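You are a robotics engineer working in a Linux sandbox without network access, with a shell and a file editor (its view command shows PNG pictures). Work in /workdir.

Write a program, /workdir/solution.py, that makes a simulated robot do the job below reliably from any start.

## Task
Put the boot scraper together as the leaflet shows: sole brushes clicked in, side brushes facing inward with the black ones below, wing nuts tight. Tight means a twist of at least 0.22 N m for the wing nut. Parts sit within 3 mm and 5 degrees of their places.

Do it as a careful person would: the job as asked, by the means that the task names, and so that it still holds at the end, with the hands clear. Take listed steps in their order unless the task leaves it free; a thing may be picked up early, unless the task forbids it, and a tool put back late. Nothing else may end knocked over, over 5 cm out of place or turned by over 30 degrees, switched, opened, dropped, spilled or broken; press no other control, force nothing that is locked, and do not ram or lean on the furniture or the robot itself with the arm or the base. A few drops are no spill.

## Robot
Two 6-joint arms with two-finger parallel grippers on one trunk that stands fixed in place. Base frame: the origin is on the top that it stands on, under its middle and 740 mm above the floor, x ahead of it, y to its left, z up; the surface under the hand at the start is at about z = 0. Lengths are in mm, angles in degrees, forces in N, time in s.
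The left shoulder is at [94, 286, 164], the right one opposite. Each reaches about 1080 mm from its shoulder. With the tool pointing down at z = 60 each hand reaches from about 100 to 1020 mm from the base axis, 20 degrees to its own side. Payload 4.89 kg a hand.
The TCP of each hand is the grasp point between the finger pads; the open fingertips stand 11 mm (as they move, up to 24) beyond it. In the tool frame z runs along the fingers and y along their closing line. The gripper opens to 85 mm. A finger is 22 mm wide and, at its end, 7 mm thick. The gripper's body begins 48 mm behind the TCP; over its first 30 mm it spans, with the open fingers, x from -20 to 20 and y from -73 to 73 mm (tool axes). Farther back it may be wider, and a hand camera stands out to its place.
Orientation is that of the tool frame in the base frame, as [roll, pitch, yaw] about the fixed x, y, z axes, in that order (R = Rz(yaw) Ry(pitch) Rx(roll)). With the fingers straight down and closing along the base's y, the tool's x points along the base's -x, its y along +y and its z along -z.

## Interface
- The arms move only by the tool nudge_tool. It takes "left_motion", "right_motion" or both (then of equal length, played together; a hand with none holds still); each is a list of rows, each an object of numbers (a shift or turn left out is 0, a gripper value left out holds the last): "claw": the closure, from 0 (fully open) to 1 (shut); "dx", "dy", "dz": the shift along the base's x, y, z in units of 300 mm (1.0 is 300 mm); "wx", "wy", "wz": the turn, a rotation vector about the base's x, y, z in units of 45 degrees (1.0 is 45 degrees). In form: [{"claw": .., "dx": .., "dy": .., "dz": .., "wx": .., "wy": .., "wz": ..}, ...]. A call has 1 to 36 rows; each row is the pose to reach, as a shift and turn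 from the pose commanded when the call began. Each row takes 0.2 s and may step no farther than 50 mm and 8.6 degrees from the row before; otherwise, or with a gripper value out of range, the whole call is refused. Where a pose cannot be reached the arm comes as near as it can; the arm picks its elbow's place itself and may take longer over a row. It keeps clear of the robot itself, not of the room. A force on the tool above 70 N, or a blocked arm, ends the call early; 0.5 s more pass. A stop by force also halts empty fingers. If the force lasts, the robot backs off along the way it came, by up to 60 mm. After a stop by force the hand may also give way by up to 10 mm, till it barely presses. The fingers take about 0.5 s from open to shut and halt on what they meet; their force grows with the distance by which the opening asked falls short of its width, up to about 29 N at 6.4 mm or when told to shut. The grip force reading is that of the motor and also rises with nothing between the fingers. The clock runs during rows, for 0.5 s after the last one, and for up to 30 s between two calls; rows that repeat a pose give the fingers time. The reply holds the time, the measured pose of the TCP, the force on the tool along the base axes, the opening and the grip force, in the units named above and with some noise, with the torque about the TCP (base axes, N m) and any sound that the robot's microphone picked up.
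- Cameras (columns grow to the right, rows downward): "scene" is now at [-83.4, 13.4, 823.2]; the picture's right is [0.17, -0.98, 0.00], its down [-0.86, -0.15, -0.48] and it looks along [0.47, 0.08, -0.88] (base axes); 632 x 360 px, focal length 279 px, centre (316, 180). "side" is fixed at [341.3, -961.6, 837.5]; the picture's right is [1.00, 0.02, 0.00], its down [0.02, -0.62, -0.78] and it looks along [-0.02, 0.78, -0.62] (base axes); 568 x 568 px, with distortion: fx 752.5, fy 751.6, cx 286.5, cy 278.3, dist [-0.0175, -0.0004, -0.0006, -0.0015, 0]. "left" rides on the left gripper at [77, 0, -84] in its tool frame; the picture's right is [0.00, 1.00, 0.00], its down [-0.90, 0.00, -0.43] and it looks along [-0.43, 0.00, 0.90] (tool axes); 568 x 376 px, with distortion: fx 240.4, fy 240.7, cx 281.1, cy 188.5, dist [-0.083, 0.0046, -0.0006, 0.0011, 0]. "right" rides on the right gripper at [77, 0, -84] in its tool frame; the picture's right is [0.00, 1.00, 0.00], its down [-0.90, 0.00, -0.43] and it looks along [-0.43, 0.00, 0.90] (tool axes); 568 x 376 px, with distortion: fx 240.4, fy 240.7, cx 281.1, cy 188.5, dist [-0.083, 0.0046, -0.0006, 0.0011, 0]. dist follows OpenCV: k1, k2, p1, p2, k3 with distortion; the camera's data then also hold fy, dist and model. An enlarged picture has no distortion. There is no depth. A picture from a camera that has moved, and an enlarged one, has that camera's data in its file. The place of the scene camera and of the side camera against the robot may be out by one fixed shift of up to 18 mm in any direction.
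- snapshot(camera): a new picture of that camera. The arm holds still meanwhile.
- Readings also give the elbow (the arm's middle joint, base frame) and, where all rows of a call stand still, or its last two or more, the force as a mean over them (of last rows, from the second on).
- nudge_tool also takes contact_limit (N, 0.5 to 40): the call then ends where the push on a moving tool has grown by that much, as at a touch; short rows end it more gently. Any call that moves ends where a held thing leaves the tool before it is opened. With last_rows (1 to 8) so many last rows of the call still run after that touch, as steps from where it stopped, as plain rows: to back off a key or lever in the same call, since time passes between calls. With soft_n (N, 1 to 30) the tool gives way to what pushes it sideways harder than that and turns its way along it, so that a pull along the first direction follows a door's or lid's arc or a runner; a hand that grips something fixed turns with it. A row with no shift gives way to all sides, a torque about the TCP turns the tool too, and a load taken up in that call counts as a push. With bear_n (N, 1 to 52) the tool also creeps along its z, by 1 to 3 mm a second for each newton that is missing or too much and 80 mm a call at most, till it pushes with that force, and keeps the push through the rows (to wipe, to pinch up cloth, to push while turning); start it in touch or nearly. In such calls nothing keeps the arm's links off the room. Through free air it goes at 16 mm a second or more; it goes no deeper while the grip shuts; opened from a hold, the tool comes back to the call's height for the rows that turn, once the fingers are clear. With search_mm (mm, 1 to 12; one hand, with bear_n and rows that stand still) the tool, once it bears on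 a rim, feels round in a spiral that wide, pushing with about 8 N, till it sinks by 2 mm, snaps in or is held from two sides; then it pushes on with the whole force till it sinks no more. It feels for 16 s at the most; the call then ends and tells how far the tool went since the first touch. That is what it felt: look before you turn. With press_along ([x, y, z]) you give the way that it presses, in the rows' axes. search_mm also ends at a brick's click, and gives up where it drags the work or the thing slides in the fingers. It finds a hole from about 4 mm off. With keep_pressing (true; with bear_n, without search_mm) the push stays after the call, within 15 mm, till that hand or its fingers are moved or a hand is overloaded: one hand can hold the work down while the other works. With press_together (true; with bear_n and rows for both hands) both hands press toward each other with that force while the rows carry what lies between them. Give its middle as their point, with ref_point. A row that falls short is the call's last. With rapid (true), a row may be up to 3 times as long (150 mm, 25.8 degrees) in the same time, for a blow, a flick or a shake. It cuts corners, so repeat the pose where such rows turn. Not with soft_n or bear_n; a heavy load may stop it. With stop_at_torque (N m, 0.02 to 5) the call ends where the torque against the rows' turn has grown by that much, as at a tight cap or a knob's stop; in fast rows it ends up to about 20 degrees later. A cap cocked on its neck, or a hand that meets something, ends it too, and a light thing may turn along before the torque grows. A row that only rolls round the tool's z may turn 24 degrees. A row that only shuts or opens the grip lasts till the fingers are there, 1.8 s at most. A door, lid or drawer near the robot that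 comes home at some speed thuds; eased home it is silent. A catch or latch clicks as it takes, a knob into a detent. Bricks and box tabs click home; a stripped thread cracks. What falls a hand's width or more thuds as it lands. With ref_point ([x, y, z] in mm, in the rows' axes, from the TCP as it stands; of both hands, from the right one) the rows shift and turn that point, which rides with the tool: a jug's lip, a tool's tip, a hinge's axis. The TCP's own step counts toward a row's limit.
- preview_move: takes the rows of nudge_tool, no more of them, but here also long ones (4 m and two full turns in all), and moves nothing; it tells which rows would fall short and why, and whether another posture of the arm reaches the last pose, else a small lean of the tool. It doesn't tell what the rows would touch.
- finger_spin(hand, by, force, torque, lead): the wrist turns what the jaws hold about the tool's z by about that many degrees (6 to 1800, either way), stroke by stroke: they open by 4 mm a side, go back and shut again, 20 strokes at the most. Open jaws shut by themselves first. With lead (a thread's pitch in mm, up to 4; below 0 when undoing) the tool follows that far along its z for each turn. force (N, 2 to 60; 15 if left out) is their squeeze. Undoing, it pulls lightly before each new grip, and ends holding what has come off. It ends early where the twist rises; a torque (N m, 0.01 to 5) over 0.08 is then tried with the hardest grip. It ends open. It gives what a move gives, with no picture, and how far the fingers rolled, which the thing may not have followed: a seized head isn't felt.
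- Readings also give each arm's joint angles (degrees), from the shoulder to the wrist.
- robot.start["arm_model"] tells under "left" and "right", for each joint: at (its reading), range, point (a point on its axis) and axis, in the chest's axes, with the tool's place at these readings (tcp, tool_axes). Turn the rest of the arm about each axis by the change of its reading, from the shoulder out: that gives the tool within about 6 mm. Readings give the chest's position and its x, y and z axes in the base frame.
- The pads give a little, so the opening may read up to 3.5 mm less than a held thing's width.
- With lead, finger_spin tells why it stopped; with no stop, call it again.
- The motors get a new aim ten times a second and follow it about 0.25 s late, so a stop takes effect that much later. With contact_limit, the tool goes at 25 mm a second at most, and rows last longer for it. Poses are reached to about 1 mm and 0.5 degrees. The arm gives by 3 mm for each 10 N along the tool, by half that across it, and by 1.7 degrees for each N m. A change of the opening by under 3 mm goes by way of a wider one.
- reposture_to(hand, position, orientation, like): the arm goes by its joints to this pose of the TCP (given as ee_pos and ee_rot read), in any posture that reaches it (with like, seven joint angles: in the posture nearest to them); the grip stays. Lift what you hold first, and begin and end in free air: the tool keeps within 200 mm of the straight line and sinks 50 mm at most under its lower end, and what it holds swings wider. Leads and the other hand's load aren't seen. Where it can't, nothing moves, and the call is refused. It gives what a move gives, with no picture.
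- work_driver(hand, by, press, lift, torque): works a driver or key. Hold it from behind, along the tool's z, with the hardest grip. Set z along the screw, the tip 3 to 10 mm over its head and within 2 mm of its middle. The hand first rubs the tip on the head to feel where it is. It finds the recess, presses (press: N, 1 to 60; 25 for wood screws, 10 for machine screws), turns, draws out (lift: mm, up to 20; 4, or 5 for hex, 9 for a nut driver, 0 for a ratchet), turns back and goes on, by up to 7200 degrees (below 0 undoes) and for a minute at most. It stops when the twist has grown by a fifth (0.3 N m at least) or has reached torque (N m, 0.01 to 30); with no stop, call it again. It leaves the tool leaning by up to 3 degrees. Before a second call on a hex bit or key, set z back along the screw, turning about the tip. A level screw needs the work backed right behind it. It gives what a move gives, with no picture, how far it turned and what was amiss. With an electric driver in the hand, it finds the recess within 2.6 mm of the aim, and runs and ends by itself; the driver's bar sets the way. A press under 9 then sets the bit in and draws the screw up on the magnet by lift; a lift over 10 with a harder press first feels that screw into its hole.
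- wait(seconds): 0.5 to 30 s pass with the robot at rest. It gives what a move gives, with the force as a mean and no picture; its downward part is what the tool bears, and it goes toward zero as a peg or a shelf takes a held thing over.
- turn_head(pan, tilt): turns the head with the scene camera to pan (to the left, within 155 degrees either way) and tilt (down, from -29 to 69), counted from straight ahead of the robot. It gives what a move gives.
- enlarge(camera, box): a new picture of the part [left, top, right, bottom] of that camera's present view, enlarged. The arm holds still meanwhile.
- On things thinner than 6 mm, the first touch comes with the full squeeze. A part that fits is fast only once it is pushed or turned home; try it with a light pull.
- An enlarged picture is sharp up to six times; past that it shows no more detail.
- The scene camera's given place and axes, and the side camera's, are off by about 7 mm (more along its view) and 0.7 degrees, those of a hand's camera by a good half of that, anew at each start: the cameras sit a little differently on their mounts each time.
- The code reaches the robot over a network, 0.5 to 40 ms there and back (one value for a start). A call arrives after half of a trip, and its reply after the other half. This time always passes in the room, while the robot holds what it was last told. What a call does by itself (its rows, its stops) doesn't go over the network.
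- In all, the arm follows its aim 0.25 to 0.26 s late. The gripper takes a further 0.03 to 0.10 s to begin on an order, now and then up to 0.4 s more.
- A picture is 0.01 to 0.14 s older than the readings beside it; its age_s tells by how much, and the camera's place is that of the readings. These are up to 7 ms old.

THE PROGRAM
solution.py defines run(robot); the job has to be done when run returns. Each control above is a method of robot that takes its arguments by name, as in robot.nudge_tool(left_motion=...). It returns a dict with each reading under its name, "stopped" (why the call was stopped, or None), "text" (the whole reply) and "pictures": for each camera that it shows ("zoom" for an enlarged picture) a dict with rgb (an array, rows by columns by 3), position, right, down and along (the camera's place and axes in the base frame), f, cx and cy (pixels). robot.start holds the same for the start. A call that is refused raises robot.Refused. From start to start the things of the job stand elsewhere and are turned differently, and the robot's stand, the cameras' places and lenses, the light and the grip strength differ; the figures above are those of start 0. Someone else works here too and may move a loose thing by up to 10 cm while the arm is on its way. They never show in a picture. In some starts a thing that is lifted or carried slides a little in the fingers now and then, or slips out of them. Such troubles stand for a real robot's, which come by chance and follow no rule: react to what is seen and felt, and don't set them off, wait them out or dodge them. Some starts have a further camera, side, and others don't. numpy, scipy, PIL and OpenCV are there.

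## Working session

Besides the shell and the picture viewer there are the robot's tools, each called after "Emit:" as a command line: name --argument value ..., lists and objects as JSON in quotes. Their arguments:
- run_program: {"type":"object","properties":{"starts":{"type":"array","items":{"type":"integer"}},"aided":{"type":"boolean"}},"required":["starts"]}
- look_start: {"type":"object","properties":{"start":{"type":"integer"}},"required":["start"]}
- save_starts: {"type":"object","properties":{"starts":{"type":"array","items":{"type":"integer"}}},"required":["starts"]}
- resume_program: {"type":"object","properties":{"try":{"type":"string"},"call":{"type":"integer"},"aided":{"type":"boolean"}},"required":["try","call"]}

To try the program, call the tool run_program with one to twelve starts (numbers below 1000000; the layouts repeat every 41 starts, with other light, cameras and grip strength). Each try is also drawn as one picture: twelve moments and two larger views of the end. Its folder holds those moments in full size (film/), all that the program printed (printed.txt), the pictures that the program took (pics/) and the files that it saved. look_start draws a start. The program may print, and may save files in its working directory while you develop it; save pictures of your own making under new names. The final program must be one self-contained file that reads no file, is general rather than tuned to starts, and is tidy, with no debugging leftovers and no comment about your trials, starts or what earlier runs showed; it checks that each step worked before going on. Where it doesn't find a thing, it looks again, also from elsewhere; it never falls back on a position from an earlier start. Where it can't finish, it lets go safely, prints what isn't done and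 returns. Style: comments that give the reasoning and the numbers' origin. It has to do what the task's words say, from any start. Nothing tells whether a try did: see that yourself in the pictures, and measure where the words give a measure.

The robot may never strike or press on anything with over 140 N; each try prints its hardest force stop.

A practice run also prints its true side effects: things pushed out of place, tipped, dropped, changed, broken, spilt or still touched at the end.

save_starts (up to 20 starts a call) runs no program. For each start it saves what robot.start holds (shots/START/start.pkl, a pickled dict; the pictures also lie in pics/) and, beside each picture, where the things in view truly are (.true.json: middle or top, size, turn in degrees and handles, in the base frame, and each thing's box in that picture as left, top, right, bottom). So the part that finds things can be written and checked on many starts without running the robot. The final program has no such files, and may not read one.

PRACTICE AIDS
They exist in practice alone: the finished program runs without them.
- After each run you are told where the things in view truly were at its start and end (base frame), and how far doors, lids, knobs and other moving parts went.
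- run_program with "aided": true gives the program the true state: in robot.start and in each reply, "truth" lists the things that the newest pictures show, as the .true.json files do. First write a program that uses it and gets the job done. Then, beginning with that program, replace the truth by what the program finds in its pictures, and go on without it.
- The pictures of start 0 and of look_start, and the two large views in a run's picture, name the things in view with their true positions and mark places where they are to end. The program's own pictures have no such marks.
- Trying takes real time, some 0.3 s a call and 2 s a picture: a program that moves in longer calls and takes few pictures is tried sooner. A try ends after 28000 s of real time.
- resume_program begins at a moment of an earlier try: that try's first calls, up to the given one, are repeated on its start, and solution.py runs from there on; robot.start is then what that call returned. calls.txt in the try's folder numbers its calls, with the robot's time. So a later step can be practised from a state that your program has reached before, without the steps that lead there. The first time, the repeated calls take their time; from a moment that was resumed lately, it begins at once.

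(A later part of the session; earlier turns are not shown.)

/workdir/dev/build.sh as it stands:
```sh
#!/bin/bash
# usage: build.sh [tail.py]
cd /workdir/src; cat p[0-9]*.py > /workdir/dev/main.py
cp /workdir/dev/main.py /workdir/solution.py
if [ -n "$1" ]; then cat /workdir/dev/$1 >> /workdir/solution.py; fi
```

```bash
cd /workdir; cat src/p8_grip.py
```

```text
# ---------------------------------------------------------------- choosing grips

GRIP_GAP = 2.0  # least gap beside the fingers and the arm on the slow way down
LOOK_RISE = 70.0  # over its grip, where the fingers clear the highest part, the hand looks at a part


@dataclass
class Grip:
    hand: Hand
    kind: Kind
    local: np.ndarray  # the hand's pose in the part's own frame
    opening: float
    width: float  # of the part between the pads
    level: np.ndarray  # local once the part has lined up with the pads
    cost: float = 0.0
    askew: bool = False  # the part may not be the way up that it is taken to be
    righted: "Grip" = None  # the same grip once the hand has turned a lying part up

    def pose(self, thing):
        """The hand's pose when the part is where the thing is."""
        tilt = about_z(thing.yaw)[:2, :2] @ self.local[3:5]
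        return self.hand.arm.unwound(np.r_[thing.points(self.local[:3]), tilt, self.local[5] + thing.yaw])

    def part(self, pose):
        """Where the part is when the hand has that pose."""
        yaw = pose[5] - self.local[5]
        foot = pose[:3] - about_z(yaw) @ self.local[:3]
        return Thing(self.kind, foot[:2], yaw, foot[2])

    def shift(self, along):
        """Takes note that the part sits so much farther along the pads."""
        self.local = self.local - np.r_[along * heading(self.local[5]), 0, 0, 0, 0]

    def load(self):
        """The part as a row of spheres in the tool frame."""
        sizes = np.array([self.kind.length, self.kind.width, self.kind.height])
        _, thick, long = np.sort(sizes)
        row = np.outer(spread((long - thick) / 2, int(np.ceil(long / thick))), np.eye(3)[sizes.argmax()])
        return np.c_[(row + sizes[2] / 2 * UP - self.local[:3]) @ tool_axes(self.local), np.full(len(row), thick / 2)]


# How a tipped part is turned one step back. For each: how it lies afterwards; a point of the pads
# (toward their lower corner, back from their tips); the point of the part that this holds, before
# and after; and ways for the hand's yaw, lean and roll, before and after, that keep its camera and
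# its fingers' corners just clear of the table.
# Brushes fall the rest of the way; a sole brush can come to rest on its ramp at 45 degrees. A lying
# nut is 90 to 122 degrees from upright, is taken by the tips of its wings, and comes to stand from 24.
# The bar would need a finger under it to be rolled up, so it goes by way of standing on end.
ROLL_OVER = [((0, 0, 0), (0, 0, 57)), ((180, 0, 0), (180, 0, -57))]
ROLL_EITHER_WAY = list(itertools.product([(0, 0, 0), (180, 0, 0)], [(0, 0, -55), (180, 0, 55)]))
RIGHTING = {
    LYING[SOLE]: (SOLE, (0, 0), (0, 0, 24), (0, 8, 28), ROLL_OVER),
    UPSIDE_DOWN[SOLE]: (LYING[SOLE], (0, 0), (0, 0, 24), (0, 8, 28), ROLL_OVER),
    **{ways[kind]: (kind, (0, 0), (0, 0, 38), (0, -3, 32), ROLL_EITHER_WAY)
       for ways in (LYING, UPSIDE_DOWN) for kind in (BLACK, YELLOW)},
    LYING[SLEEVE]: (SLEEVE, (6.5, 6), (0, 5, 9), (0, 0, 19), [((270, -40), (270, 50)), ((90, 50), (90, -40))]),
    LYING[NUT]: (NUT, (9, 3), (0, 5, 4), (0, 4, 18.5), [((270, -43), (270, 55)), ((90, 55), (90, -43))]),
    UPSIDE_DOWN[NUT]: (LYING[NUT], (0, 0), (0, 0, 12), (0, 4, 12),
                       [((0, 0, 0), (0, 0, 30)), ((180, 0, 0), (180, 0, -30))]),
    LYING[BAR]: (BAR_ON_END, (8, 3), (0, 0, 5.7), (0, -0.3, 65),
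                 [((yaw, lean), (90, lean + 90)) for yaw in (0, 180) for lean in (-30, -20)]),
    BAR_ON_END: (BAR, (0, 8), (4.5, 0, 75), (-10, 0, 25.5), [((0, lean), (0, lean - 90)) for lean in (60, 70)]),
}


def righting_grips(hand, kind):
    result, (low, back), before, after, ways = RIGHTING[kind]
    for way in ways:
        yaw, lean = way[0][:2]
        width = kind.length if yaw % 180 else kind.width
        pad = [-np.sign(lean) * low, 0, fingertip(width) - back]
        first, last = (make_pose((0, 0), 0, *turn) for turn in way)
        first[:3], last[:3] = before - tool_axes(first) @ pad, after - tool_axes(last) @ pad
        righted = Grip(hand, result, last, width + 8, width, last, askew=True)
        yield Grip(hand, kind, first, width + 16, width, first, -100, righted=righted)


def grips(hand, kind, upright):
    """Ways to hold a part. To be fitted it is held upright at its middle, else any way will do.

    For a tipped part, the ways that turn it back count as upright.
    """
    if kind.tipped_from:
        yield from righting_grips(hand, kind)
    leans, heights = (0, -12, 12, -24, 24, -36, 36, 48), (kind.tips, kind.height - 9)
    # Each way is a yaw, a shift along the pads and across them, a lean, a roll and a height of the tips.
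    if upright:
        yaws = () if kind.tipped_from else ANY_YAW if kind is SLEEVE else (0, 180)
        ways = [(yaw, 0, 0, 0, 0, kind.tips) for yaw in yaws]
    elif kind.length > 100:
        shifts = (0, -15, 15, -30, 30, 10 - kind.length / 2, kind.length / 2 - 10)
        ways = itertools.product((0, 180), shifts, (0,), leans, (0, -8, 8, -15, 15, -23, 23, -30, 30), heights)
    else:
        ways = [*itertools.product(ANY_YAW, (0, -7, 7), (0,), leans, (0,), heights),
                *itertools.product(ANY_YAW, (0, -7, 7), (-3, 3), (0,), (0,), heights)]
    for yaw, shift, aside, lean, roll, height in ways:
        # Unless it is round, the part turns till two of its sides lie against the pads.
        squared = yaw if kind is SLEEVE else 90 * round(yaw / 90)
        width = kind.length if squared % 180 == 90 else kind.width
        # The fingers' lowest corner stays clear of the table, and the higher finger must get a hold.
        leaning, rolling, turning = np.abs(np.sin(np.radians([lean, roll, yaw - squared])))
        span = width * np.sqrt(1 - rolling ** 2) + kind.height * rolling + kind.length * turning / 2
        tips = max(height, 2.5 + 11 * leaning + (span / 2 + 4) * rolling)
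        if tips - 8 * leaning + width / 2 * rolling > kind.height - 6 or (roll and abs(lean) > 12):
            continue
        local, level = make_pose((0, 0), 0, yaw, lean, roll), make_pose((0, 0), 0, squared, lean)
        for pose in local, level:
            pose[:3] = np.r_[shift * heading(pose[5]), tips + 8] - (fingertip(width) - 8) * tool_axes(pose)[:, 2]
        local[:2] += aside * heading(yaw + 90)
        cost = abs(lean) + abs(shift) + 10 * abs(aside) + 2 * abs(roll) + abs(yaw - squared)
        cost += 45 * (kind is NUT and width > kind.width)
        # Pads whose edge passes over a nut's hub, which is 10 high, get hold of its wings alone.
        high = height > kind.tips or (kind is NUT and tips + shift * np.tan(np.radians(lean)) > 9.5)
        askew = bool(roll or aside or abs(yaw - squared) > 15 or abs(shift) > kind.length / 4 or high)
        for spare in (kind.opening - kind.width, 7):
            yield Grip(hand, kind, local, min(round(span) + spare, 85), width, level,
                       cost + 60 * high + kind.opening - kind.width - spare, askew)


def way_down_gap(hand, poses, opening, boxes, load=NOTHING):
    """Least gap round the arm and round the fingers on the way straight down to each pose."""
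    poses = np.atleast_2d(poses)
    gaps = box_distance(from_tool(poses, finger_points(opening).reshape(-1, 3)), boxes).min(1)
    for share in (0, 0.25, 0.5, 1):
        left = gaps > 0
        if left.any():
            on_the_way = poses[left] + np.outer(TRAVEL_Z - poses[left, 2], lift(share))
            gaps[left] = np.minimum(gaps[left], hand.room_left(on_the_way, load, boxes, fingers=False))
    return gaps


def tightness(gap):
    return 5 * max(12 - gap, 0)


def clear_grips(hand, part, upright):
    """The grips with which the hand gets at a part where it lies and sees it, the best first."""
    boxes, clear = hand.room.boxes(without=part), []
    least = GRIP_GAP / 4 if part.astray else GRIP_GAP  # one that has fallen into a gap is felt for
    options = list(grips(hand, part.kind, upright))
    for opening in {grip.opening for grip in options}:
        group = [grip for grip in options if grip.opening == opening]
        poses = np.array([grip.pose(part) for grip in group])
        sights = np.linspace(from_tool(poses, CAMERA_AT[None])[:, 0] + LOOK_RISE * UP, part.points(UP), 12)
        in_view = part.astray | (box_distance(sights, hand.room.furniture()).min(0) > 5)
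        clear += [replace(grip, cost=grip.cost + tightness(gap))
                  for grip, gap in zip(group, way_down_gap(hand, poses, opening, boxes) * in_view) if gap >= least]
    return sorted(clear, key=lambda grip: grip.cost)


def easiest_grip(hands, part):
    """The best of all grips that get at a part, or None."""
    best = [grip for hand in hands for grip in clear_grips(hand, part, upright=False)[:1]]
    return min(best, key=lambda grip: grip.cost, default=None)


def shoves(hands, part):
    """Ways to push a part to where it is easier to grip: hand, first and last pose, and the part there."""
    kind, boxes, here = part.kind, hands[0].room.boxes(without=part), easiest_grip(hands, part)
    walls = [shape for shape in boxes if shape[6] > part.z + 8]
    shapes = np.array([make_pose((0, 0), 0, yaw, lean, roll) for yaw, lean, roll in
                       itertools.product(range(0, 360, 30), (0, -20, 20, 40), (0, -20, 20))])
    fingers = from_tool(shapes, finger_points(0).reshape(-1, 3))
    shapes[:, 2] = part.z + min(kind.height / 3, 5) - fingers[..., 2].min(1)
    low = fingers[..., 2] < fingers[..., 2].min(1, keepdims=True) + kind.height  # where they can meet the part
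    for distance, angle in itertools.product((30, 60, 100), range(0, 360, 90 if kind.length > 100 else 45)):
        way = heading(part.yaw + angle)
        track = [replace(part, xy=part.xy + share * distance * way) for share in np.linspace(0, 1, 6)]
        gaps = box_distance([on_table(there.spine()[:, :2]) for there in track], walls).min(1)
        if gaps.min() < min(gaps[0], kind.width / 2) - 2:
            continue
        ahead = (fingers[..., :2] @ way).max(1, where=low, initial=-99)
        behind = ((part.corners()[:, :2] - part.xy) @ way).min() - ahead
        touching = shapes + np.pad(part.xy + np.outer(behind, way), ((0, 0), (0, 4)))
        options = []
        for hand in hands:
            poses = [hand.arm.unwound(touching + np.r_[length * way, 0, 0, 0, 0])
                     for length in (-6, distance / 2, distance)]
            gaps = np.min([way_down_gap(hand, some, 0, boxes) for some in poses], 0)
            options += [(tightness(gap) + norm(start[3:5]), hand, start, end)
                        for gap, start, end in zip(gaps, poses[0], poses[-1]) if gap >= GRIP_GAP]
        there = options and easiest_grip(hands, track[-1])
        if there and (here is None or there.cost < here.cost - 10):
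            yield *min(options, key=lambda option: option[0])[1:], track[-1]


def fitting_gaps(hand, place, base):
    """For each yaw of the hand over the base, the gap that the arm keeps as it fits a part."""
    upright = next(grips(hand, place.kind, upright=True))
    poses = [upright.pose(place.on(base, yaw)) for yaw in ANY_YAW]
    gaps = way_down_gap(hand, poses, place.kind.opening, hand.room.furniture())
    if place.kind is NUT:  # from there, each stroke goes half a turn clockwise
        gaps = np.min([np.roll(gaps, shift) for shift in range(len(ANY_YAW) // 2 + 1)], 0)
    return dict(zip(ANY_YAW, gaps))


def out_of_reach(hands, base, gap):
    """Whether the base has an empty place at which neither hand can work with that gap.

    Nor will it do if an arm's heel cannot swing past the finished scraper.
    """
    finished = [place.box(base) for place in itertools.chain(*STEPS)]
    if any(hand.arm.heel_gaps(ALL_ROUND, finished).min() < gap for hand in hands):
        return True
    for place in hands[0].room.empty_places():
        yaws = [(yaw + flip) % 360 for yaw in place.yaws for flip in (0, 180)]
        if not any(max(map(fitting_gaps(hand, place, base).get, yaws)) >= gap for hand in hands):
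            return True
    return False


def best_fitting(hands, parts, places):
    """The grip, part, place and yaw with which a part is best taken straight to a place, or None."""
    base, ways = hands[0].room.base, []
    for hand in hands:
        picks = [(grip, part) for part in parts for grip in clear_grips(hand, part, upright=True)]
        for place in places if picks else ():
            gaps = fitting_gaps(hand, place, base)
            for (grip, part), yaw in itertools.product(picks, place.yaws):
                gap = gaps[(yaw + grip.local[5]) % 360]
                if gap >= GRIP_GAP:
                    turn = abs(wrap(base.yaw + yaw - part.yaw))
                    cost = grip.cost + tightness(gap) - min(gap, 60) / 6 + 6 * hand.parked + turn / 60
                    ways.append((cost, grip, part, place, yaw))
    return min(ways, key=lambda way: way[0])[1:] if ways else None


def free_spots(room, kind):
    """Where a part could be put down in the kit's half of the table.

    First come roomy spots near the base, but not so near the robot that the part might roll under it.
    Those with less than 22 round the part come last.
    """
    far, left = room.corner
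    spots = [Thing(kind, xy, yaw) for xy in grid(np.arange(120, far - 90, 25), np.arange(left - 880, left - 90, 25))
             for yaw in ((0, 45, 90, 135) if kind.length > 100 else (0,))]
    gaps = box_distance([spot.spine() for spot in spots], room.boxes()).min(1) - kind.width / 2
    costs = [norm(spot.xy - room.base.xy) + 3 * max(190 - spot.xy[0], 0) for spot in spots] - 6 * np.minimum(gaps, 45)
    return [spots[i] for i in np.argsort(costs + 1000 * (gaps < 22)) if gaps[i] > 10]


def clear_spots(grip, least_gap):
    """A choice of the free spots at which the grip can put its part down, the best first."""
    hand, room = grip.hand, grip.hand.room
    turns = (0, 180) if grip.kind.length > 100 else range(0, 360, 45)
    spots = [replace(spot, yaw=spot.yaw + turn) for spot in free_spots(room, grip.kind) for turn in turns]
    for first in range(0, len(spots), 200):
        some = spots[first:first + 200]
        gaps = way_down_gap(hand, [grip.pose(spot) for spot in some], grip.opening, room.boxes(), grip.load())
        clear = [spot for spot, gap in zip(some, gaps) if gap > least_gap]
        yield from clear[::1 + len(clear) // 15]


def best_spot(held, places):
    """The grip with which a carried part is put down, turned up if it is made for that, and the spot; or None."""
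    hands = hand, _ = held.hand, held.hand.other
    turned = replace(held.righted or held, width=held.width)

    def leads_on(spot):
        """Whether the part is well taken up from there for one of the places, or to be turned further."""
        if spot.kind.tipped_from:
            return any(clear_grips(either, spot, upright=True) for either in hands)
        way = best_fitting(hands, [spot], places)
        return way and way[0].cost < 15

    def at_hand(spot):
        grip = easiest_grip(hands, spot)
        return grip and grip.cost < 40

    for grip, gap, suits in ((turned, 12, leads_on), (turned, 4, leads_on), (turned, 4, at_hand),
                             (held, 4, at_hand), (held, GRIP_GAP, bool)):
        for spot in clear_spots(grip, gap):
            if suits(spot) and hand.route(hand.aim, at_height(grip.pose(spot), TRAVEL_Z)):
                return grip, spot
    return None
```

```bash
cd /workdir; sed -i 's/\btrials\b/offsets/g; s/\btrial\b/guess/g' src/p7_fit.py; grep -n -E "offsets|guess" src/p7_fit.py | cut -c1-140; dev/build.sh; python3 dev/lint.py | tail -2; grep -n -i -E "truth|open\(|pickle|trial|debug" solution.py; wc -l solution.py; md5sum solution.py; rm -rf src_044; cp -r src src_044
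```

```text
91:        offsets = np.array(list(itertools.product(*[step * np.arange(-n, n + 1) for n in np.ceil(spans / step)])))
93:        for chunk in np.array_split(offsets, len(offsets) // 4000 + 1):
100:        best, score = offsets[scores.argmax()], scores.max() / max(weights[weights > 0].sum(), 1e-9) + 1e-9
138:        guess = moved(change)
139:        return np.concatenate([sighting.miss(guess) for sighting in sightings] + [0.15 * change / leeway])
undefined []
lines 2386 long []
2386 solution.py
72300aafe171a76d20f1af80c935733f  solution.py
```

Emit:
run_program --starts '[30,31,32,33,34,35]'

```text
start 30: the program ran to its end; ended at 1308 s after 805 calls; force stops 0; side effects: none; picture: runs/044_start30/film.png
truly, at the start (base frame, mm): scraper base middle [328.0, 82.0, 50.0], turned -87.0 degrees; scraper bar middle [472.0, -89.0, 21.0], turned -90.0 degrees; stiff side brush middle [336.0, 265.0, 13.0], turned -94.0 degrees; soft side brush middle [253.0, 345.0, 13.0], turned -94.0 degrees; stiff side brush middle [325.0, -181.0, 13.0], turned 90.0 degrees; soft side brush middle [320.0, -91.0, 13.0], turned 92.0 degrees; spacer sleeve middle [523.0, 408.0, 14.0], turned -45.0 degrees; spacer sleeve middle [459.0, 224.0, 14.0], turned 7.0 degrees; spacer sleeve middle [477.0, -224.0, 14.0], turned -110.0 degrees; spacer sleeve middle [457.0, -269.0, 14.0], turned 38.0 degrees; sole brush middle [283.0, 455.0, 18.0], turned 58.0 degrees; sole brush middle [251.0, -267.0, 18.0], turned 68.0 degrees; wing nut middle [389.0, 370.0, 10.0], turned -31.0 degrees; wing nut middle [475.0, 374.0, 10.0], turned 36.0 degrees; wing nut middle [537.0, -222.0, 10.0], turned -147.0 degrees; wing nut middle [401.0, -349.0, 10.0], turned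 62.0 degrees
truly, at the end (base frame, mm): scraper base middle [327.0, 82.0, 50.0], turned -87.0 degrees; scraper bar middle [246.0, 79.0, 34.0], turned -87.0 degrees; stiff side brush middle [338.0, 164.0, 54.0], turned -87.0 degrees; soft side brush middle [338.0, 165.0, 80.0], turned -87.0 degrees; stiff side brush middle [344.0, 2.0, 54.0], turned 93.0 degrees; soft side brush middle [345.0, 0.0, 80.0], turned 93.0 degrees; spacer sleeve middle [396.0, -9.0, 27.0], turned 133.0 degrees; spacer sleeve middle [387.0, 180.0, 27.0], turned 16.0 degrees; spacer sleeve middle [296.0, -15.0, 27.0], turned -110.0 degrees; spacer sleeve middle [287.0, 175.0, 27.0], turned 40.0 degrees; sole brush middle [346.0, 114.0, 31.0], turned -87.0 degrees; sole brush middle [349.0, 52.0, 31.0], turned 92.0 degrees; wing nut middle [296.0, -14.0, 103.0], turned -152.0 degrees; wing nut middle [396.0, -10.0, 103.0], turned 179.0 degrees; wing nut middle [387.0, 180.0, 103.0], turned 29.0 degrees; wing nut middle [287.0, 175.0, 103.0], turned -25.0 degrees
The boot scraper is put together.

start 31: the program ran to its end; ended at 1375 s after 915 calls; force stops 0; side effects: none; picture: runs/044_start31/film.png
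truly, at the start (base frame, mm): scraper base middle [318.0, 480.0, 50.0], turned -89.0 degrees; scraper bar middle [483.0, 355.0, 21.0], turned -87.0 degrees; stiff side brush middle [222.0, 660.0, 13.0], turned -87.0 degrees; soft side brush middle [192.0, 778.0, 13.0], turned -121.0 degrees; stiff side brush middle [333.0, 208.0, 13.0], turned 88.0 degrees; soft side brush middle [245.0, 290.0, 13.0], turned 98.0 degrees; spacer sleeve middle [353.0, 676.0, 14.0], turned -146.0 degrees; spacer sleeve middle [508.0, 757.0, 14.0], turned 130.0 degrees; spacer sleeve middle [419.0, 137.0, 14.0], turned 68.0 degrees; spacer sleeve middle [468.0, 621.0, 14.0], turned -122.0 degrees; sole brush middle [392.0, 784.0, 18.0], turned 25.0 degrees; sole brush middle [118.0, 143.0, 18.0], turned 121.0 degrees; wing nut middle [362.0, 889.0, 10.0], turned 40.0 degrees; wing nut middle [495.0, 509.0, 10.0], turned -112.0 degrees; wing nut middle [411.0, 74.0, 10.0], turned 145.0 degrees; wing nut middle [440.0, 265.0, 10.0], turned 91.0 degrees
truly, at the end (base frame, mm): scraper base middle [351.0, 528.0, 50.0], turned -89.0 degrees; scraper bar middle [270.0, 527.0, 34.0], turned -89.0 degrees; stiff side brush middle [365.0, 611.0, 54.0], turned -89.0 degrees; soft side brush middle [364.0, 611.0, 80.0], turned -89.0 degrees; stiff side brush middle [367.0, 446.0, 54.0], turned 90.0 degrees; soft side brush middle [367.0, 446.0, 80.0], turned 90.0 degrees; spacer sleeve middle [414.0, 625.0, 27.0], turned -161.0 degrees; spacer sleeve middle [417.0, 434.0, 27.0], turned 127.0 degrees; spacer sleeve middle [314.0, 622.0, 27.0], turned 67.0 degrees; spacer sleeve middle [317.0, 433.0, 27.0], turned -110.0 degrees; sole brush middle [372.0, 497.0, 31.0], turned 91.0 degrees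; sole brush middle [371.0, 559.0, 31.0], turned 91.0 degrees; wing nut middle [317.0, 433.0, 103.0], turned -113.0 degrees; wing nut middle [417.0, 434.0, 103.0], turned 44.0 degrees; wing nut middle [314.0, 622.0, 103.0], turned 152.0 degrees; wing nut middle [414.0, 624.0, 103.0], turned -105.0 degrees
the yellow side brush has slipped out of the fingers; trying again
The boot scraper is put together.

start 32: the program ran to its end; ended at 1398 s after 886 calls; force stops 0; side effects: none; picture: runs/044_start32/film.png
truly, at the start (base frame, mm): scraper base middle [291.0, 80.0, 50.0], turned -88.0 degrees; scraper bar middle [451.0, 106.0, 21.0], turned -83.0 degrees; stiff side brush middle [343.0, 258.0, 13.0], turned -91.0 degrees; soft side brush middle [251.0, 341.0, 13.0], turned -86.0 degrees; stiff side brush middle [301.0, -184.0, 13.0], turned -97.0 degrees; soft side brush middle [273.0, -90.0, 13.0], turned 88.0 degrees; spacer sleeve middle [494.0, 39.0, 14.0], turned 121.0 degrees; spacer sleeve middle [432.0, 325.0, 14.0], turned 7.0 degrees; spacer sleeve middle [463.0, -12.0, 14.0], turned -102.0 degrees; spacer sleeve middle [487.0, -139.0, 14.0], turned 154.0 degrees; sole brush middle [483.0, 408.0, 18.0], turned -81.0 degrees; sole brush middle [320.0, -289.0, 18.0], turned -91.0 degrees; wing nut middle [474.0, 271.0, 10.0], turned -113.0 degrees; wing nut middle [565.0, 337.0, 10.0], turned 108.0 degrees; wing nut middle [586.0, -217.0, 10.0], turned 67.0 degrees; wing nut middle [479.0, -226.0, 10.0], turned -29.0 degrees
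truly, at the end (base frame, mm): scraper base middle [290.0, 80.0, 50.0], turned -88.0 degrees; scraper bar middle [209.0, 77.0, 34.0], turned -88.0 degrees; stiff side brush middle [302.0, 162.0, 54.0], turned -88.0 degrees; soft side brush middle [301.0, 163.0, 80.0], turned -88.0 degrees; stiff side brush middle [307.0, -1.0, 54.0], turned 92.0 degrees; soft side brush middle [306.0, -2.0, 80.0], turned 92.0 degrees; spacer sleeve middle [257.0, -16.0, 27.0], turned 115.0 degrees; spacer sleeve middle [251.0, 173.0, 27.0], turned 10.0 degrees; spacer sleeve middle [357.0, -13.0, 27.0], turned -94.0 degrees; spacer sleeve middle [352.0, 177.0, 27.0], turned 160.0 degrees; sole brush middle [309.0, 111.0, 31.0], turned 92.0 degrees; sole brush middle [311.0, 49.0, 31.0], turned 92.0 degrees; wing nut middle [351.0, 177.0, 103.0], turned 37.0 degrees; wing nut middle [251.0, 174.0, 103.0], turned 170.0 degrees; wing nut middle [357.0, -13.0, 103.0], turned -145.0 degrees; wing nut middle [257.0, -16.0, 103.0], turned 88.0 degrees
the black side brush has slid in the fingers; trying again
the wing nut has slid in the fingers; trying again
The boot scraper is put together.

start 33: the program ran to its end; ended at 1407 s after 859 calls; force stops 0; side effects: none; picture: runs/044_start33/film.png
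truly, at the start (base frame, mm): scraper base middle [202.0, 64.0, 50.0], turned -88.0 degrees; scraper bar middle [471.0, -3.0, 21.0], turned -86.0 degrees; stiff side brush middle [271.0, 255.0, 13.0], turned -104.0 degrees; soft side brush middle [325.0, 341.0, 13.0], turned -90.0 degrees; stiff side brush middle [296.0, -159.0, 13.0], turned 60.0 degrees; soft side brush middle [373.0, 64.0, 13.0], turned 171.0 degrees; spacer sleeve middle [465.0, 384.0, 14.0], turned -51.0 degrees; spacer sleeve middle [442.0, 149.0, 14.0], turned 107.0 degrees; spacer sleeve middle [419.0, -237.0, 14.0], turned -168.0 degrees; spacer sleeve middle [449.0, -283.0, 14.0], turned 31.0 degrees; sole brush middle [330.0, 453.0, 18.0], turned -179.0 degrees; sole brush middle [274.0, -269.0, 18.0], turned -76.0 degrees; wing nut middle [455.0, 331.0, 10.0], turned -114.0 degrees; wing nut middle [514.0, 479.0, 10.0], turned 120.0 degrees; wing nut middle [585.0, -240.0, 10.0], turned 139.0 degrees; wing nut middle [447.0, -120.0, 10.0], turned -66.0 degrees
truly, at the end (base frame, mm): scraper base middle [221.0, 37.0, 50.0], turned -89.0 degrees; scraper bar middle [140.0, 35.0, 34.0], turned -89.0 degrees; stiff side brush middle [233.0, 120.0, 54.0], turned -88.0 degrees; soft side brush middle [234.0, 120.0, 80.0], turned -88.0 degrees; stiff side brush middle [238.0, -44.0, 54.0], turned 92.0 degrees; soft side brush middle [236.0, -45.0, 80.0], turned 92.0 degrees; spacer sleeve middle [183.0, 131.0, 27.0], turned -42.0 degrees; spacer sleeve middle [288.0, -56.0, 27.0], turned 114.0 degrees; spacer sleeve middle [282.0, 134.0, 27.0], turned -171.0 degrees; spacer sleeve middle [187.0, -58.0, 27.0], turned 34.0 degrees; sole brush middle [240.0, 69.0, 31.0], turned -89.0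 degrees; sole brush middle [242.0, 7.0, 31.0], turned -89.0 degrees; wing nut middle [187.0, -59.0, 103.0], turned 73.0 degrees; wing nut middle [183.0, 131.0, 103.0], turned -40.0 degrees; wing nut middle [283.0, 134.0, 103.0], turned -29.0 degrees; wing nut middle [287.0, -56.0, 103.0], turned 66.0 degrees
the fingers did not close on the wing nut; trying again
The boot scraper is put together.

start 34: the program ran to its end; ended at 1535 s after 973 calls; force stops 0; side effects: none; picture: runs/044_start34/film.png
truly, at the start (base frame, mm): scraper base middle [235.0, 85.0, 50.0], turned 167.0 degrees; scraper bar middle [420.0, -9.0, 21.0], turned 78.0 degrees; stiff side brush middle [275.0, 258.0, 13.0], turned -90.0 degrees; soft side brush middle [342.0, 479.0, 13.0], turned -92.0 degrees; stiff side brush middle [198.0, -181.0, 13.0], turned 94.0 degrees; soft side brush middle [263.0, -93.0, 13.0], turned 89.0 degrees; spacer sleeve middle [412.0, 218.0, 14.0], turned 171.0 degrees; spacer sleeve middle [444.0, 284.0, 14.0], turned -176.0 degrees; spacer sleeve middle [561.0, -243.0, 14.0], turned 72.0 degrees; spacer sleeve middle [485.0, -185.0, 14.0], turned 120.0 degrees; sole brush middle [406.0, 370.0, 18.0], turned -88.0 degrees; sole brush middle [267.0, -285.0, 18.0], turned -94.0 degrees; wing nut middle [252.0, 356.0, 10.0], turned 180.0 degrees; wing nut middle [186.0, 346.0, 10.0], turned -120.0 degrees; wing nut middle [395.0, -114.0, 10.0], turned 131.0 degrees; wing nut middle [321.0, -222.0, 10.0], turned 166.0 degrees
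truly, at the end (base frame, mm): scraper base middle [248.0, 70.0, 50.0], turned 167.0 degrees; scraper bar middle [265.0, 149.0, 34.0], turned 167.0 degrees; stiff side brush middle [166.0, 75.0, 54.0], turned -13.0 degrees; soft side brush middle [165.0, 75.0, 80.0], turned -13.0 degrees; stiff side brush middle [325.0, 39.0, 54.0], turned 167.0 degrees; soft side brush middle [325.0, 38.0, 80.0], turned 167.0 degrees; spacer sleeve middle [349.0, 84.0, 27.0], turned 169.0 degrees; spacer sleeve middle [141.0, 28.0, 27.0], turned -172.0 degrees; spacer sleeve middle [164.0, 125.0, 27.0], turned 71.0 degrees; spacer sleeve middle [327.0, -14.0, 27.0], turned 125.0 degrees; sole brush middle [274.0, 43.0, 31.0], turned -13.0 degrees; sole brush middle [213.0, 57.0, 31.0], turned 167.0 degrees; wing nut middle [326.0, -14.0, 103.0], turned -31.0 degrees; wing nut middle [163.0, 126.0, 103.0], turned -7.0 degrees; wing nut middle [141.0, 28.0, 103.0], turned -10.0 degrees; wing nut middle [349.0, 84.0, 103.0], turned -39.0 degrees
the sole brush is not where it was; trying again
the sole brush needs another grip; trying again
the yellow side brush has slid in the fingers; trying again
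The boot scraper is put together.

start 35: the program ran to its end; ended at 1193 s after 752 calls; force stops 0; side effects: none; picture: runs/044_start35/film.png
truly, at the start (base frame, mm): scraper base middle [325.0, 80.0, 50.0], turned -90.0 degrees; scraper bar middle [466.0, 45.0, 21.0], turned -86.0 degrees; stiff side brush middle [166.0, 254.0, 13.0], turned 87.0 degrees; soft side brush middle [312.0, 343.0, 13.0], turned -83.0 degrees; stiff side brush middle [310.0, -133.0, 13.0], turned -112.0 degrees; soft side brush middle [447.0, -134.0, 13.0], turned -2.0 degrees; spacer sleeve middle [332.0, 261.0, 14.0], turned -110.0 degrees; spacer sleeve middle [458.0, 164.0, 14.0], turned -74.0 degrees; spacer sleeve middle [507.0, 1.0, 14.0], turned -176.0 degrees; spacer sleeve middle [332.0, -273.0, 14.0], turned -120.0 degrees; sole brush middle [434.0, 457.0, 18.0], turned -126.0 degrees; sole brush middle [229.0, -254.0, 18.0], turned -114.0 degrees; wing nut middle [484.0, 259.0, 10.0], turned 52.0 degrees; wing nut middle [470.0, 317.0, 10.0], turned -23.0 degrees; wing nut middle [540.0, -180.0, 10.0], turned 174.0 degrees; wing nut middle [413.0, -269.0, 10.0], turned 109.0 degrees
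truly, at the end (base frame, mm): scraper base middle [325.0, 80.0, 50.0], turned -90.0 degrees; scraper bar middle [243.0, 81.0, 34.0], turned -90.0 degrees; stiff side brush middle [339.0, -2.0, 54.0], turned 90.0 degrees; soft side brush middle [339.0, 162.0, 80.0], turned -90.0 degrees; stiff side brush middle [338.0, 163.0, 54.0], turned -90.0 degrees; soft side brush middle [340.0, -2.0, 80.0], turned 90.0 degrees; spacer sleeve middle [389.0, 176.0, 27.0], turned -113.0 degrees; spacer sleeve middle [288.0, -15.0, 27.0], turned -77.0 degrees; spacer sleeve middle [389.0, -14.0, 27.0], turned -174.0 degrees; spacer sleeve middle [289.0, 176.0, 27.0], turned -120.0 degrees; sole brush middle [345.0, 111.0, 31.0], turned -90.0 degrees; sole brush middle [345.0, 49.0, 31.0], turned -90.0 degrees; wing nut middle [389.0, -15.0, 103.0], turned -30.0 degrees; wing nut middle [289.0, -15.0, 103.0], turned 154.0 degrees; wing nut middle [289.0, 175.0, 103.0], turned -30.0 degrees; wing nut middle [389.0, 175.0, 103.0], turned -101.0 degrees
The boot scraper is put together.
```

```bash
cd /workdir; ls runs/044_start31 runs/044_start31/film | head -50; ls runs/044_start31/pics | tail -5; tail -12 runs/044_start31/calls.txt | cut -c1-400
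```

```text
runs/044_start31:
calls.txt
film
film.png
pics
printed.txt
solution.py

runs/044_start31/film:
00_0s.png
01_36s.png
02_99s.png
03_144s.png
04_232s.png
05_322s.png
06_498s.png
07_690s.png
08_855s.png
09_999s.png
10_1231s.png
11_1375s.png
898_zoom.png
901_zoom.json
901_zoom.png
904_zoom.json
904_zoom.png
904 1358.9 s nudge_tool
905 1360.2 s nudge_tool
906 1361.2 s nudge_tool
907 1362.5 s nudge_tool
908 1363.9 s nudge_tool
909 1365.2 s nudge_tool
910 1366.5 s nudge_tool
911 1367.8 s nudge_tool
912 1369.1 s nudge_tool
913 1370.1 s nudge_tool
914 1372.6 s nudge_tool
915 1375.3 s nudge_tool
```

View /workdir/runs/044_start31/film.png

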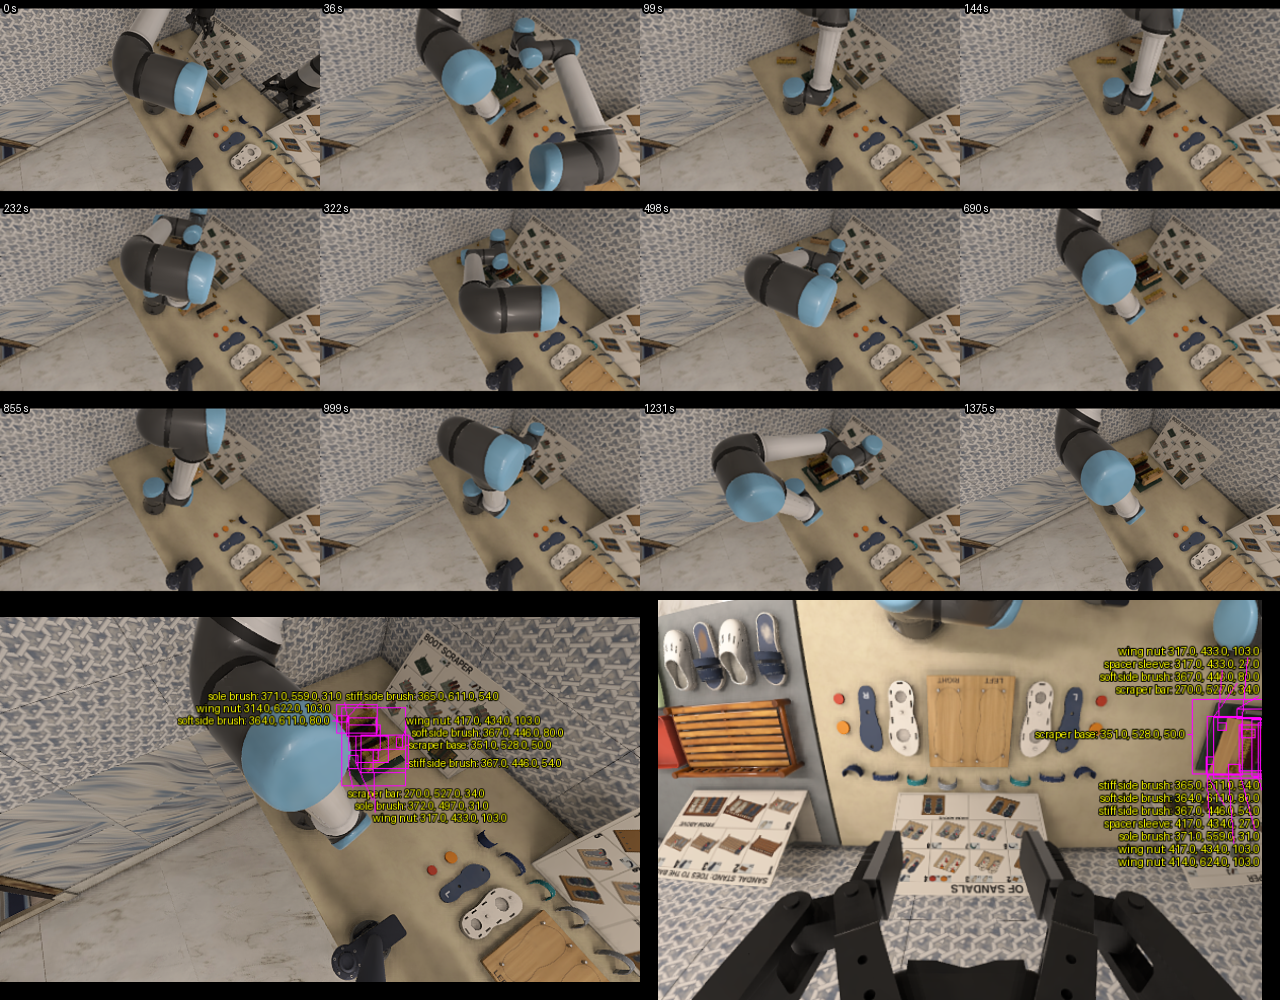

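Emit:
run_program --starts '[36,37,38,39,40]'

```text
start 36: the program ran to its end; ended at 1712 s after 1095 calls; force stops 0; side effects: none; picture: runs/045_start36/film.png
truly, at the start (base frame, mm): scraper base middle [301.0, 383.0, 50.0], turned -87.0 degrees; scraper bar middle [439.0, 459.0, 21.0], turned -94.0 degrees; stiff side brush middle [233.0, 581.0, 13.0], turned -92.0 degrees; soft side brush middle [148.0, 706.0, 13.0], turned -36.0 degrees; stiff side brush middle [319.0, 109.0, 13.0], turned 87.0 degrees; soft side brush middle [369.0, 202.0, 13.0], turned 92.0 degrees; spacer sleeve middle [510.0, 503.0, 14.0], turned 9.0 degrees; spacer sleeve middle [370.0, 748.0, 14.0], turned 70.0 degrees; spacer sleeve middle [500.0, 327.0, 14.0], turned 117.0 degrees; spacer sleeve middle [578.0, 47.0, 14.0], turned 53.0 degrees; sole brush middle [461.0, 707.0, 18.0], turned 125.0 degrees; sole brush middle [343.0, 22.0, 18.0], turned -88.0 degrees; wing nut middle [486.0, 382.0, 10.0], turned 9.0 degrees; wing nut middle [286.0, 696.0, 10.0], turned -151.0 degrees; wing nut middle [550.0, 110.0, 10.0], turned -112.0 degrees; wing nut middle [489.0, 80.0, 10.0], turned 45.0 degrees
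truly, at the end (base frame, mm): scraper base middle [346.0, 317.0, 50.0], turned -88.0 degrees; scraper bar middle [264.0, 314.0, 34.0], turned 92.0 degrees; stiff side brush middle [357.0, 399.0, 54.0], turned -88.0 degrees; soft side brush middle [358.0, 400.0, 80.0], turned -88.0 degrees; stiff side brush middle [362.0, 236.0, 54.0], turned 93.0 degrees; soft side brush middle [363.0, 235.0, 80.0], turned 92.0 degrees; spacer sleeve middle [306.0, 411.0, 27.0], turned 20.0 degrees; spacer sleeve middle [406.0, 414.0, 27.0], turned 69.0 degrees; spacer sleeve middle [413.0, 225.0, 27.0], turned 113.0 degrees; spacer sleeve middle [314.0, 221.0, 27.0], turned 61.0 degrees; sole brush middle [365.0, 349.0, 31.0], turned 92.0 degrees; sole brush middle [367.0, 287.0, 31.0], turned -88.0 degrees; wing nut middle [406.0, 414.0, 103.0], turned -129.0 degrees; wing nut middle [413.0, 225.0, 103.0], turned -5.0 degrees; wing nut middle [306.0, 411.0, 103.0], turned 31.0 degrees; wing nut middle [313.0, 221.0, 103.0], turned -158.0 degrees
the scraper bar has slipped out of the fingers; trying again
the black side brush has slipped out of the fingers; trying again
the yellow side brush has slipped out of the fingers; trying again
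The boot scraper is put together.

start 37: the program ran to its end; ended at 1502 s after 946 calls; force stops 0; side effects: none; picture: runs/045_start37/film.png
truly, at the start (base frame, mm): scraper base middle [249.0, 79.0, 50.0], turned 85.0 degrees; scraper bar middle [435.0, 148.0, 21.0], turned -68.0 degrees; stiff side brush middle [237.0, 287.0, 13.0], turned -85.0 degrees; soft side brush middle [581.0, 387.0, 13.0], turned 97.0 degrees; stiff side brush middle [333.0, -184.0, 13.0], turned 98.0 degrees; soft side brush middle [259.0, -97.0, 13.0], turned 91.0 degrees; spacer sleeve middle [431.0, -32.0, 14.0], turned 65.0 degrees; spacer sleeve middle [447.0, 392.0, 14.0], turned -136.0 degrees; spacer sleeve middle [499.0, -223.0, 14.0], turned -93.0 degrees; spacer sleeve middle [404.0, -330.0, 14.0], turned 72.0 degrees; sole brush middle [349.0, 455.0, 18.0], turned 134.0 degrees; sole brush middle [321.0, -266.0, 18.0], turned -87.0 degrees; wing nut middle [427.0, 308.0, 10.0], turned -114.0 degrees; wing nut middle [489.0, 268.0, 10.0], turned 132.0 degrees; wing nut middle [453.0, -207.0, 10.0], turned -33.0 degrees; wing nut middle [411.0, 54.0, 10.0], turned -10.0 degrees
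truly, at the end (base frame, mm): scraper base middle [266.0, 66.0, 50.0], turned 94.0 degrees; scraper bar middle [347.0, 71.0, 34.0], turned -86.0 degrees; stiff side brush middle [246.0, 146.0, 54.0], turned -86.0 degrees; soft side brush middle [257.0, -17.0, 80.0], turned 93.0 degrees; stiff side brush middle [258.0, -16.0, 54.0], turned 93.0 degrees; soft side brush middle [247.0, 147.0, 80.0], turned -86.0 degrees; spacer sleeve middle [208.0, -33.0, 27.0], turned 72.0 degrees; spacer sleeve middle [196.0, 156.0, 27.0], turned -117.0 degrees; spacer sleeve middle [308.0, -27.0, 27.0], turned -93.0 degrees; spacer sleeve middle [296.0, 163.0, 27.0], turned 69.0 degrees; sole brush middle [244.0, 95.0, 31.0], turned -86.0 degrees; sole brush middle [248.0, 33.0, 31.0], turned -86.0 degrees; wing nut middle [195.0, 156.0, 103.0], turned 142.0 degrees; wing nut middle [295.0, 163.0, 103.0], turned -32.0 degrees; wing nut middle [208.0, -33.0, 103.0], turned 114.0 degrees; wing nut middle [308.0, -27.0, 103.0], turned 150.0 degrees
the black side brush has slid in the fingers; trying again
The boot scraper is put together.

start 38: the program ran to its end; ended at 1369 s after 877 calls; force stops 0; side effects: none; picture: runs/045_start38/film.png
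truly, at the start (base frame, mm): scraper base middle [317.0, 90.0, 50.0], turned -92.0 degrees; scraper bar middle [474.0, 10.0, 21.0], turned -80.0 degrees; stiff side brush middle [381.0, 257.0, 13.0], turned -90.0 degrees; soft side brush middle [302.0, 372.0, 13.0], turned -70.0 degrees; stiff side brush middle [325.0, -181.0, 13.0], turned 90.0 degrees; soft side brush middle [238.0, -94.0, 13.0], turned 86.0 degrees; spacer sleeve middle [572.0, 307.0, 14.0], turned -47.0 degrees; spacer sleeve middle [462.0, 161.0, 14.0], turned -167.0 degrees; spacer sleeve middle [470.0, -233.0, 14.0], turned 163.0 degrees; spacer sleeve middle [599.0, -274.0, 14.0], turned -51.0 degrees; sole brush middle [545.0, 455.0, 18.0], turned -21.0 degrees; sole brush middle [219.0, -263.0, 18.0], turned -85.0 degrees; wing nut middle [441.0, 343.0, 10.0], turned 58.0 degrees; wing nut middle [426.0, 458.0, 10.0], turned 29.0 degrees; wing nut middle [372.0, -90.0, 10.0], turned 141.0 degrees; wing nut middle [468.0, -111.0, 10.0], turned 119.0 degrees
truly, at the end (base frame, mm): scraper base middle [316.0, 90.0, 50.0], turned -92.0 degrees; scraper bar middle [235.0, 92.0, 34.0], turned -92.0 degrees; stiff side brush middle [334.0, 171.0, 54.0], turned -92.0 degrees; soft side brush middle [333.0, 172.0, 80.0], turned -92.0 degrees; stiff side brush middle [328.0, 7.0, 54.0], turned 88.0 degrees; soft side brush middle [327.0, 7.0, 80.0], turned 88.0 degrees; spacer sleeve middle [377.0, -8.0, 27.0], turned -46.0 degrees; spacer sleeve middle [384.0, 182.0, 27.0], turned -170.0 degrees; spacer sleeve middle [284.0, 186.0, 27.0], turned 171.0 degrees; spacer sleeve middle [277.0, -3.0, 27.0], turned -58.0 degrees; sole brush middle [338.0, 120.0, 31.0], turned 88.0 degrees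; sole brush middle [335.0, 58.0, 31.0], turned 88.0 degrees; wing nut middle [377.0, -8.0, 103.0], turned -136.0 degrees; wing nut middle [284.0, 186.0, 103.0], turned -111.0 degrees; wing nut middle [277.0, -4.0, 103.0], turned -62.0 degrees; wing nut middle [384.0, 182.0, 103.0], turned -84.0 degrees
The boot scraper is put together.

start 39: the program ran to its end; ended at 1369 s after 915 calls; force stops 0; side effects: none; picture: runs/045_start39/film.png
truly, at the start (base frame, mm): scraper base middle [309.0, 588.0, 50.0], turned -91.0 degrees; scraper bar middle [468.0, 576.0, 21.0], turned -97.0 degrees; stiff side brush middle [333.0, 761.0, 13.0], turned -93.0 degrees; soft side brush middle [158.0, 788.0, 13.0], turned 87.0 degrees; stiff side brush middle [292.0, 313.0, 13.0], turned 89.0 degrees; soft side brush middle [369.0, 407.0, 13.0], turned 91.0 degrees; spacer sleeve middle [299.0, 896.0, 14.0], turned -27.0 degrees; spacer sleeve middle [504.0, 811.0, 14.0], turned 148.0 degrees; spacer sleeve middle [447.0, 471.0, 14.0], turned 37.0 degrees; spacer sleeve middle [415.0, 254.0, 14.0], turned -71.0 degrees; sole brush middle [430.0, 885.0, 18.0], turned 163.0 degrees; sole brush middle [289.0, 225.0, 18.0], turned -82.0 degrees; wing nut middle [465.0, 686.0, 10.0], turned 31.0 degrees; wing nut middle [349.0, 909.0, 10.0], turned 57.0 degrees; wing nut middle [551.0, 259.0, 10.0], turned 95.0 degrees; wing nut middle [478.0, 311.0, 10.0], turned -20.0 degrees
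truly, at the end (base frame, mm): scraper base middle [321.0, 604.0, 50.0], turned -91.0 degrees; scraper bar middle [239.0, 606.0, 34.0], turned -91.0 degrees; stiff side brush middle [338.0, 686.0, 54.0], turned -92.0 degrees; soft side brush middle [333.0, 522.0, 80.0], turned 89.0 degrees; stiff side brush middle [332.0, 522.0, 54.0], turned 89.0 degrees; soft side brush middle [338.0, 686.0, 80.0], turned -92.0 degrees; spacer sleeve middle [387.0, 697.0, 27.0], turned -23.0 degrees; spacer sleeve middle [383.0, 508.0, 27.0], turned 153.0 degrees; spacer sleeve middle [283.0, 510.0, 27.0], turned 40.0 degrees; spacer sleeve middle [287.0, 700.0, 27.0], turned -69.0 degrees; sole brush middle [342.0, 635.0, 31.0], turned 88.0 degrees; sole brush middle [340.0, 573.0, 31.0], turned -92.0 degrees; wing nut middle [283.0, 510.0, 103.0], turned -117.0 degrees; wing nut middle [387.0, 698.0, 103.0], turned -103.0 degrees; wing nut middle [383.0, 508.0, 103.0], turned -120.0 degrees; wing nut middle [287.0, 700.0, 103.0], turned 134.0 degrees
the scraper bar did not go home; trying again
The boot scraper is put together.

start 40: the program ran to its end; ended at 1629 s after 1049 calls; force stops 0; side effects: none; picture: runs/045_start40/film.png
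truly, at the start (base frame, mm): scraper base middle [278.0, 478.0, 50.0], turned -90.0 degrees; scraper bar middle [435.0, 515.0, 21.0], turned 93.0 degrees; stiff side brush middle [365.0, 671.0, 13.0], turned -87.0 degrees; soft side brush middle [146.0, 742.0, 13.0], turned -148.0 degrees; stiff side brush middle [150.0, 206.0, 13.0], turned -112.0 degrees; soft side brush middle [325.0, 302.0, 13.0], turned 90.0 degrees; spacer sleeve middle [430.0, 829.0, 14.0], turned 103.0 degrees; spacer sleeve middle [487.0, 568.0, 14.0], turned -77.0 degrees; spacer sleeve middle [454.0, 416.0, 14.0], turned -90.0 degrees; spacer sleeve middle [446.0, 351.0, 14.0], turned 1.0 degrees; sole brush middle [274.0, 851.0, 18.0], turned -16.0 degrees; sole brush middle [314.0, 203.0, 18.0], turned -118.0 degrees; wing nut middle [482.0, 884.0, 10.0], turned -166.0 degrees; wing nut middle [354.0, 843.0, 10.0], turned -138.0 degrees; wing nut middle [635.0, 234.0, 10.0], turned -44.0 degrees; wing nut middle [438.0, 110.0, 10.0], turned 105.0 degrees
truly, at the end (base frame, mm): scraper base middle [310.0, 431.0, 50.0], turned -91.0 degrees; scraper bar middle [229.0, 431.0, 34.0], turned 89.0 degrees; stiff side brush middle [325.0, 513.0, 54.0], turned -90.0 degrees; soft side brush middle [323.0, 348.0, 80.0], turned 89.0 degrees; stiff side brush middle [323.0, 348.0, 54.0], turned 89.0 degrees; soft side brush middle [325.0, 513.0, 80.0], turned -90.0 degrees; spacer sleeve middle [375.0, 525.0, 27.0], turned 115.0 degrees; spacer sleeve middle [276.0, 525.0, 27.0], turned -71.0 degrees; spacer sleeve middle [373.0, 335.0, 27.0], turned -91.0 degrees; spacer sleeve middle [273.0, 337.0, 27.0], turned -13.0 degrees; sole brush middle [330.0, 399.0, 31.0], turned -91.0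 degrees; sole brush middle [330.0, 461.0, 31.0], turned -91.0 degrees; wing nut middle [275.0, 526.0, 103.0], turned 65.0 degrees; wing nut middle [373.0, 335.0, 103.0], turned 25.0 degrees; wing nut middle [273.0, 336.0, 103.0], turned 60.0 degrees; wing nut middle [375.0, 525.0, 103.0], turned -99.0 degrees
the yellow side brush has slid in the fingers; trying again
The boot scraper is put together.
```

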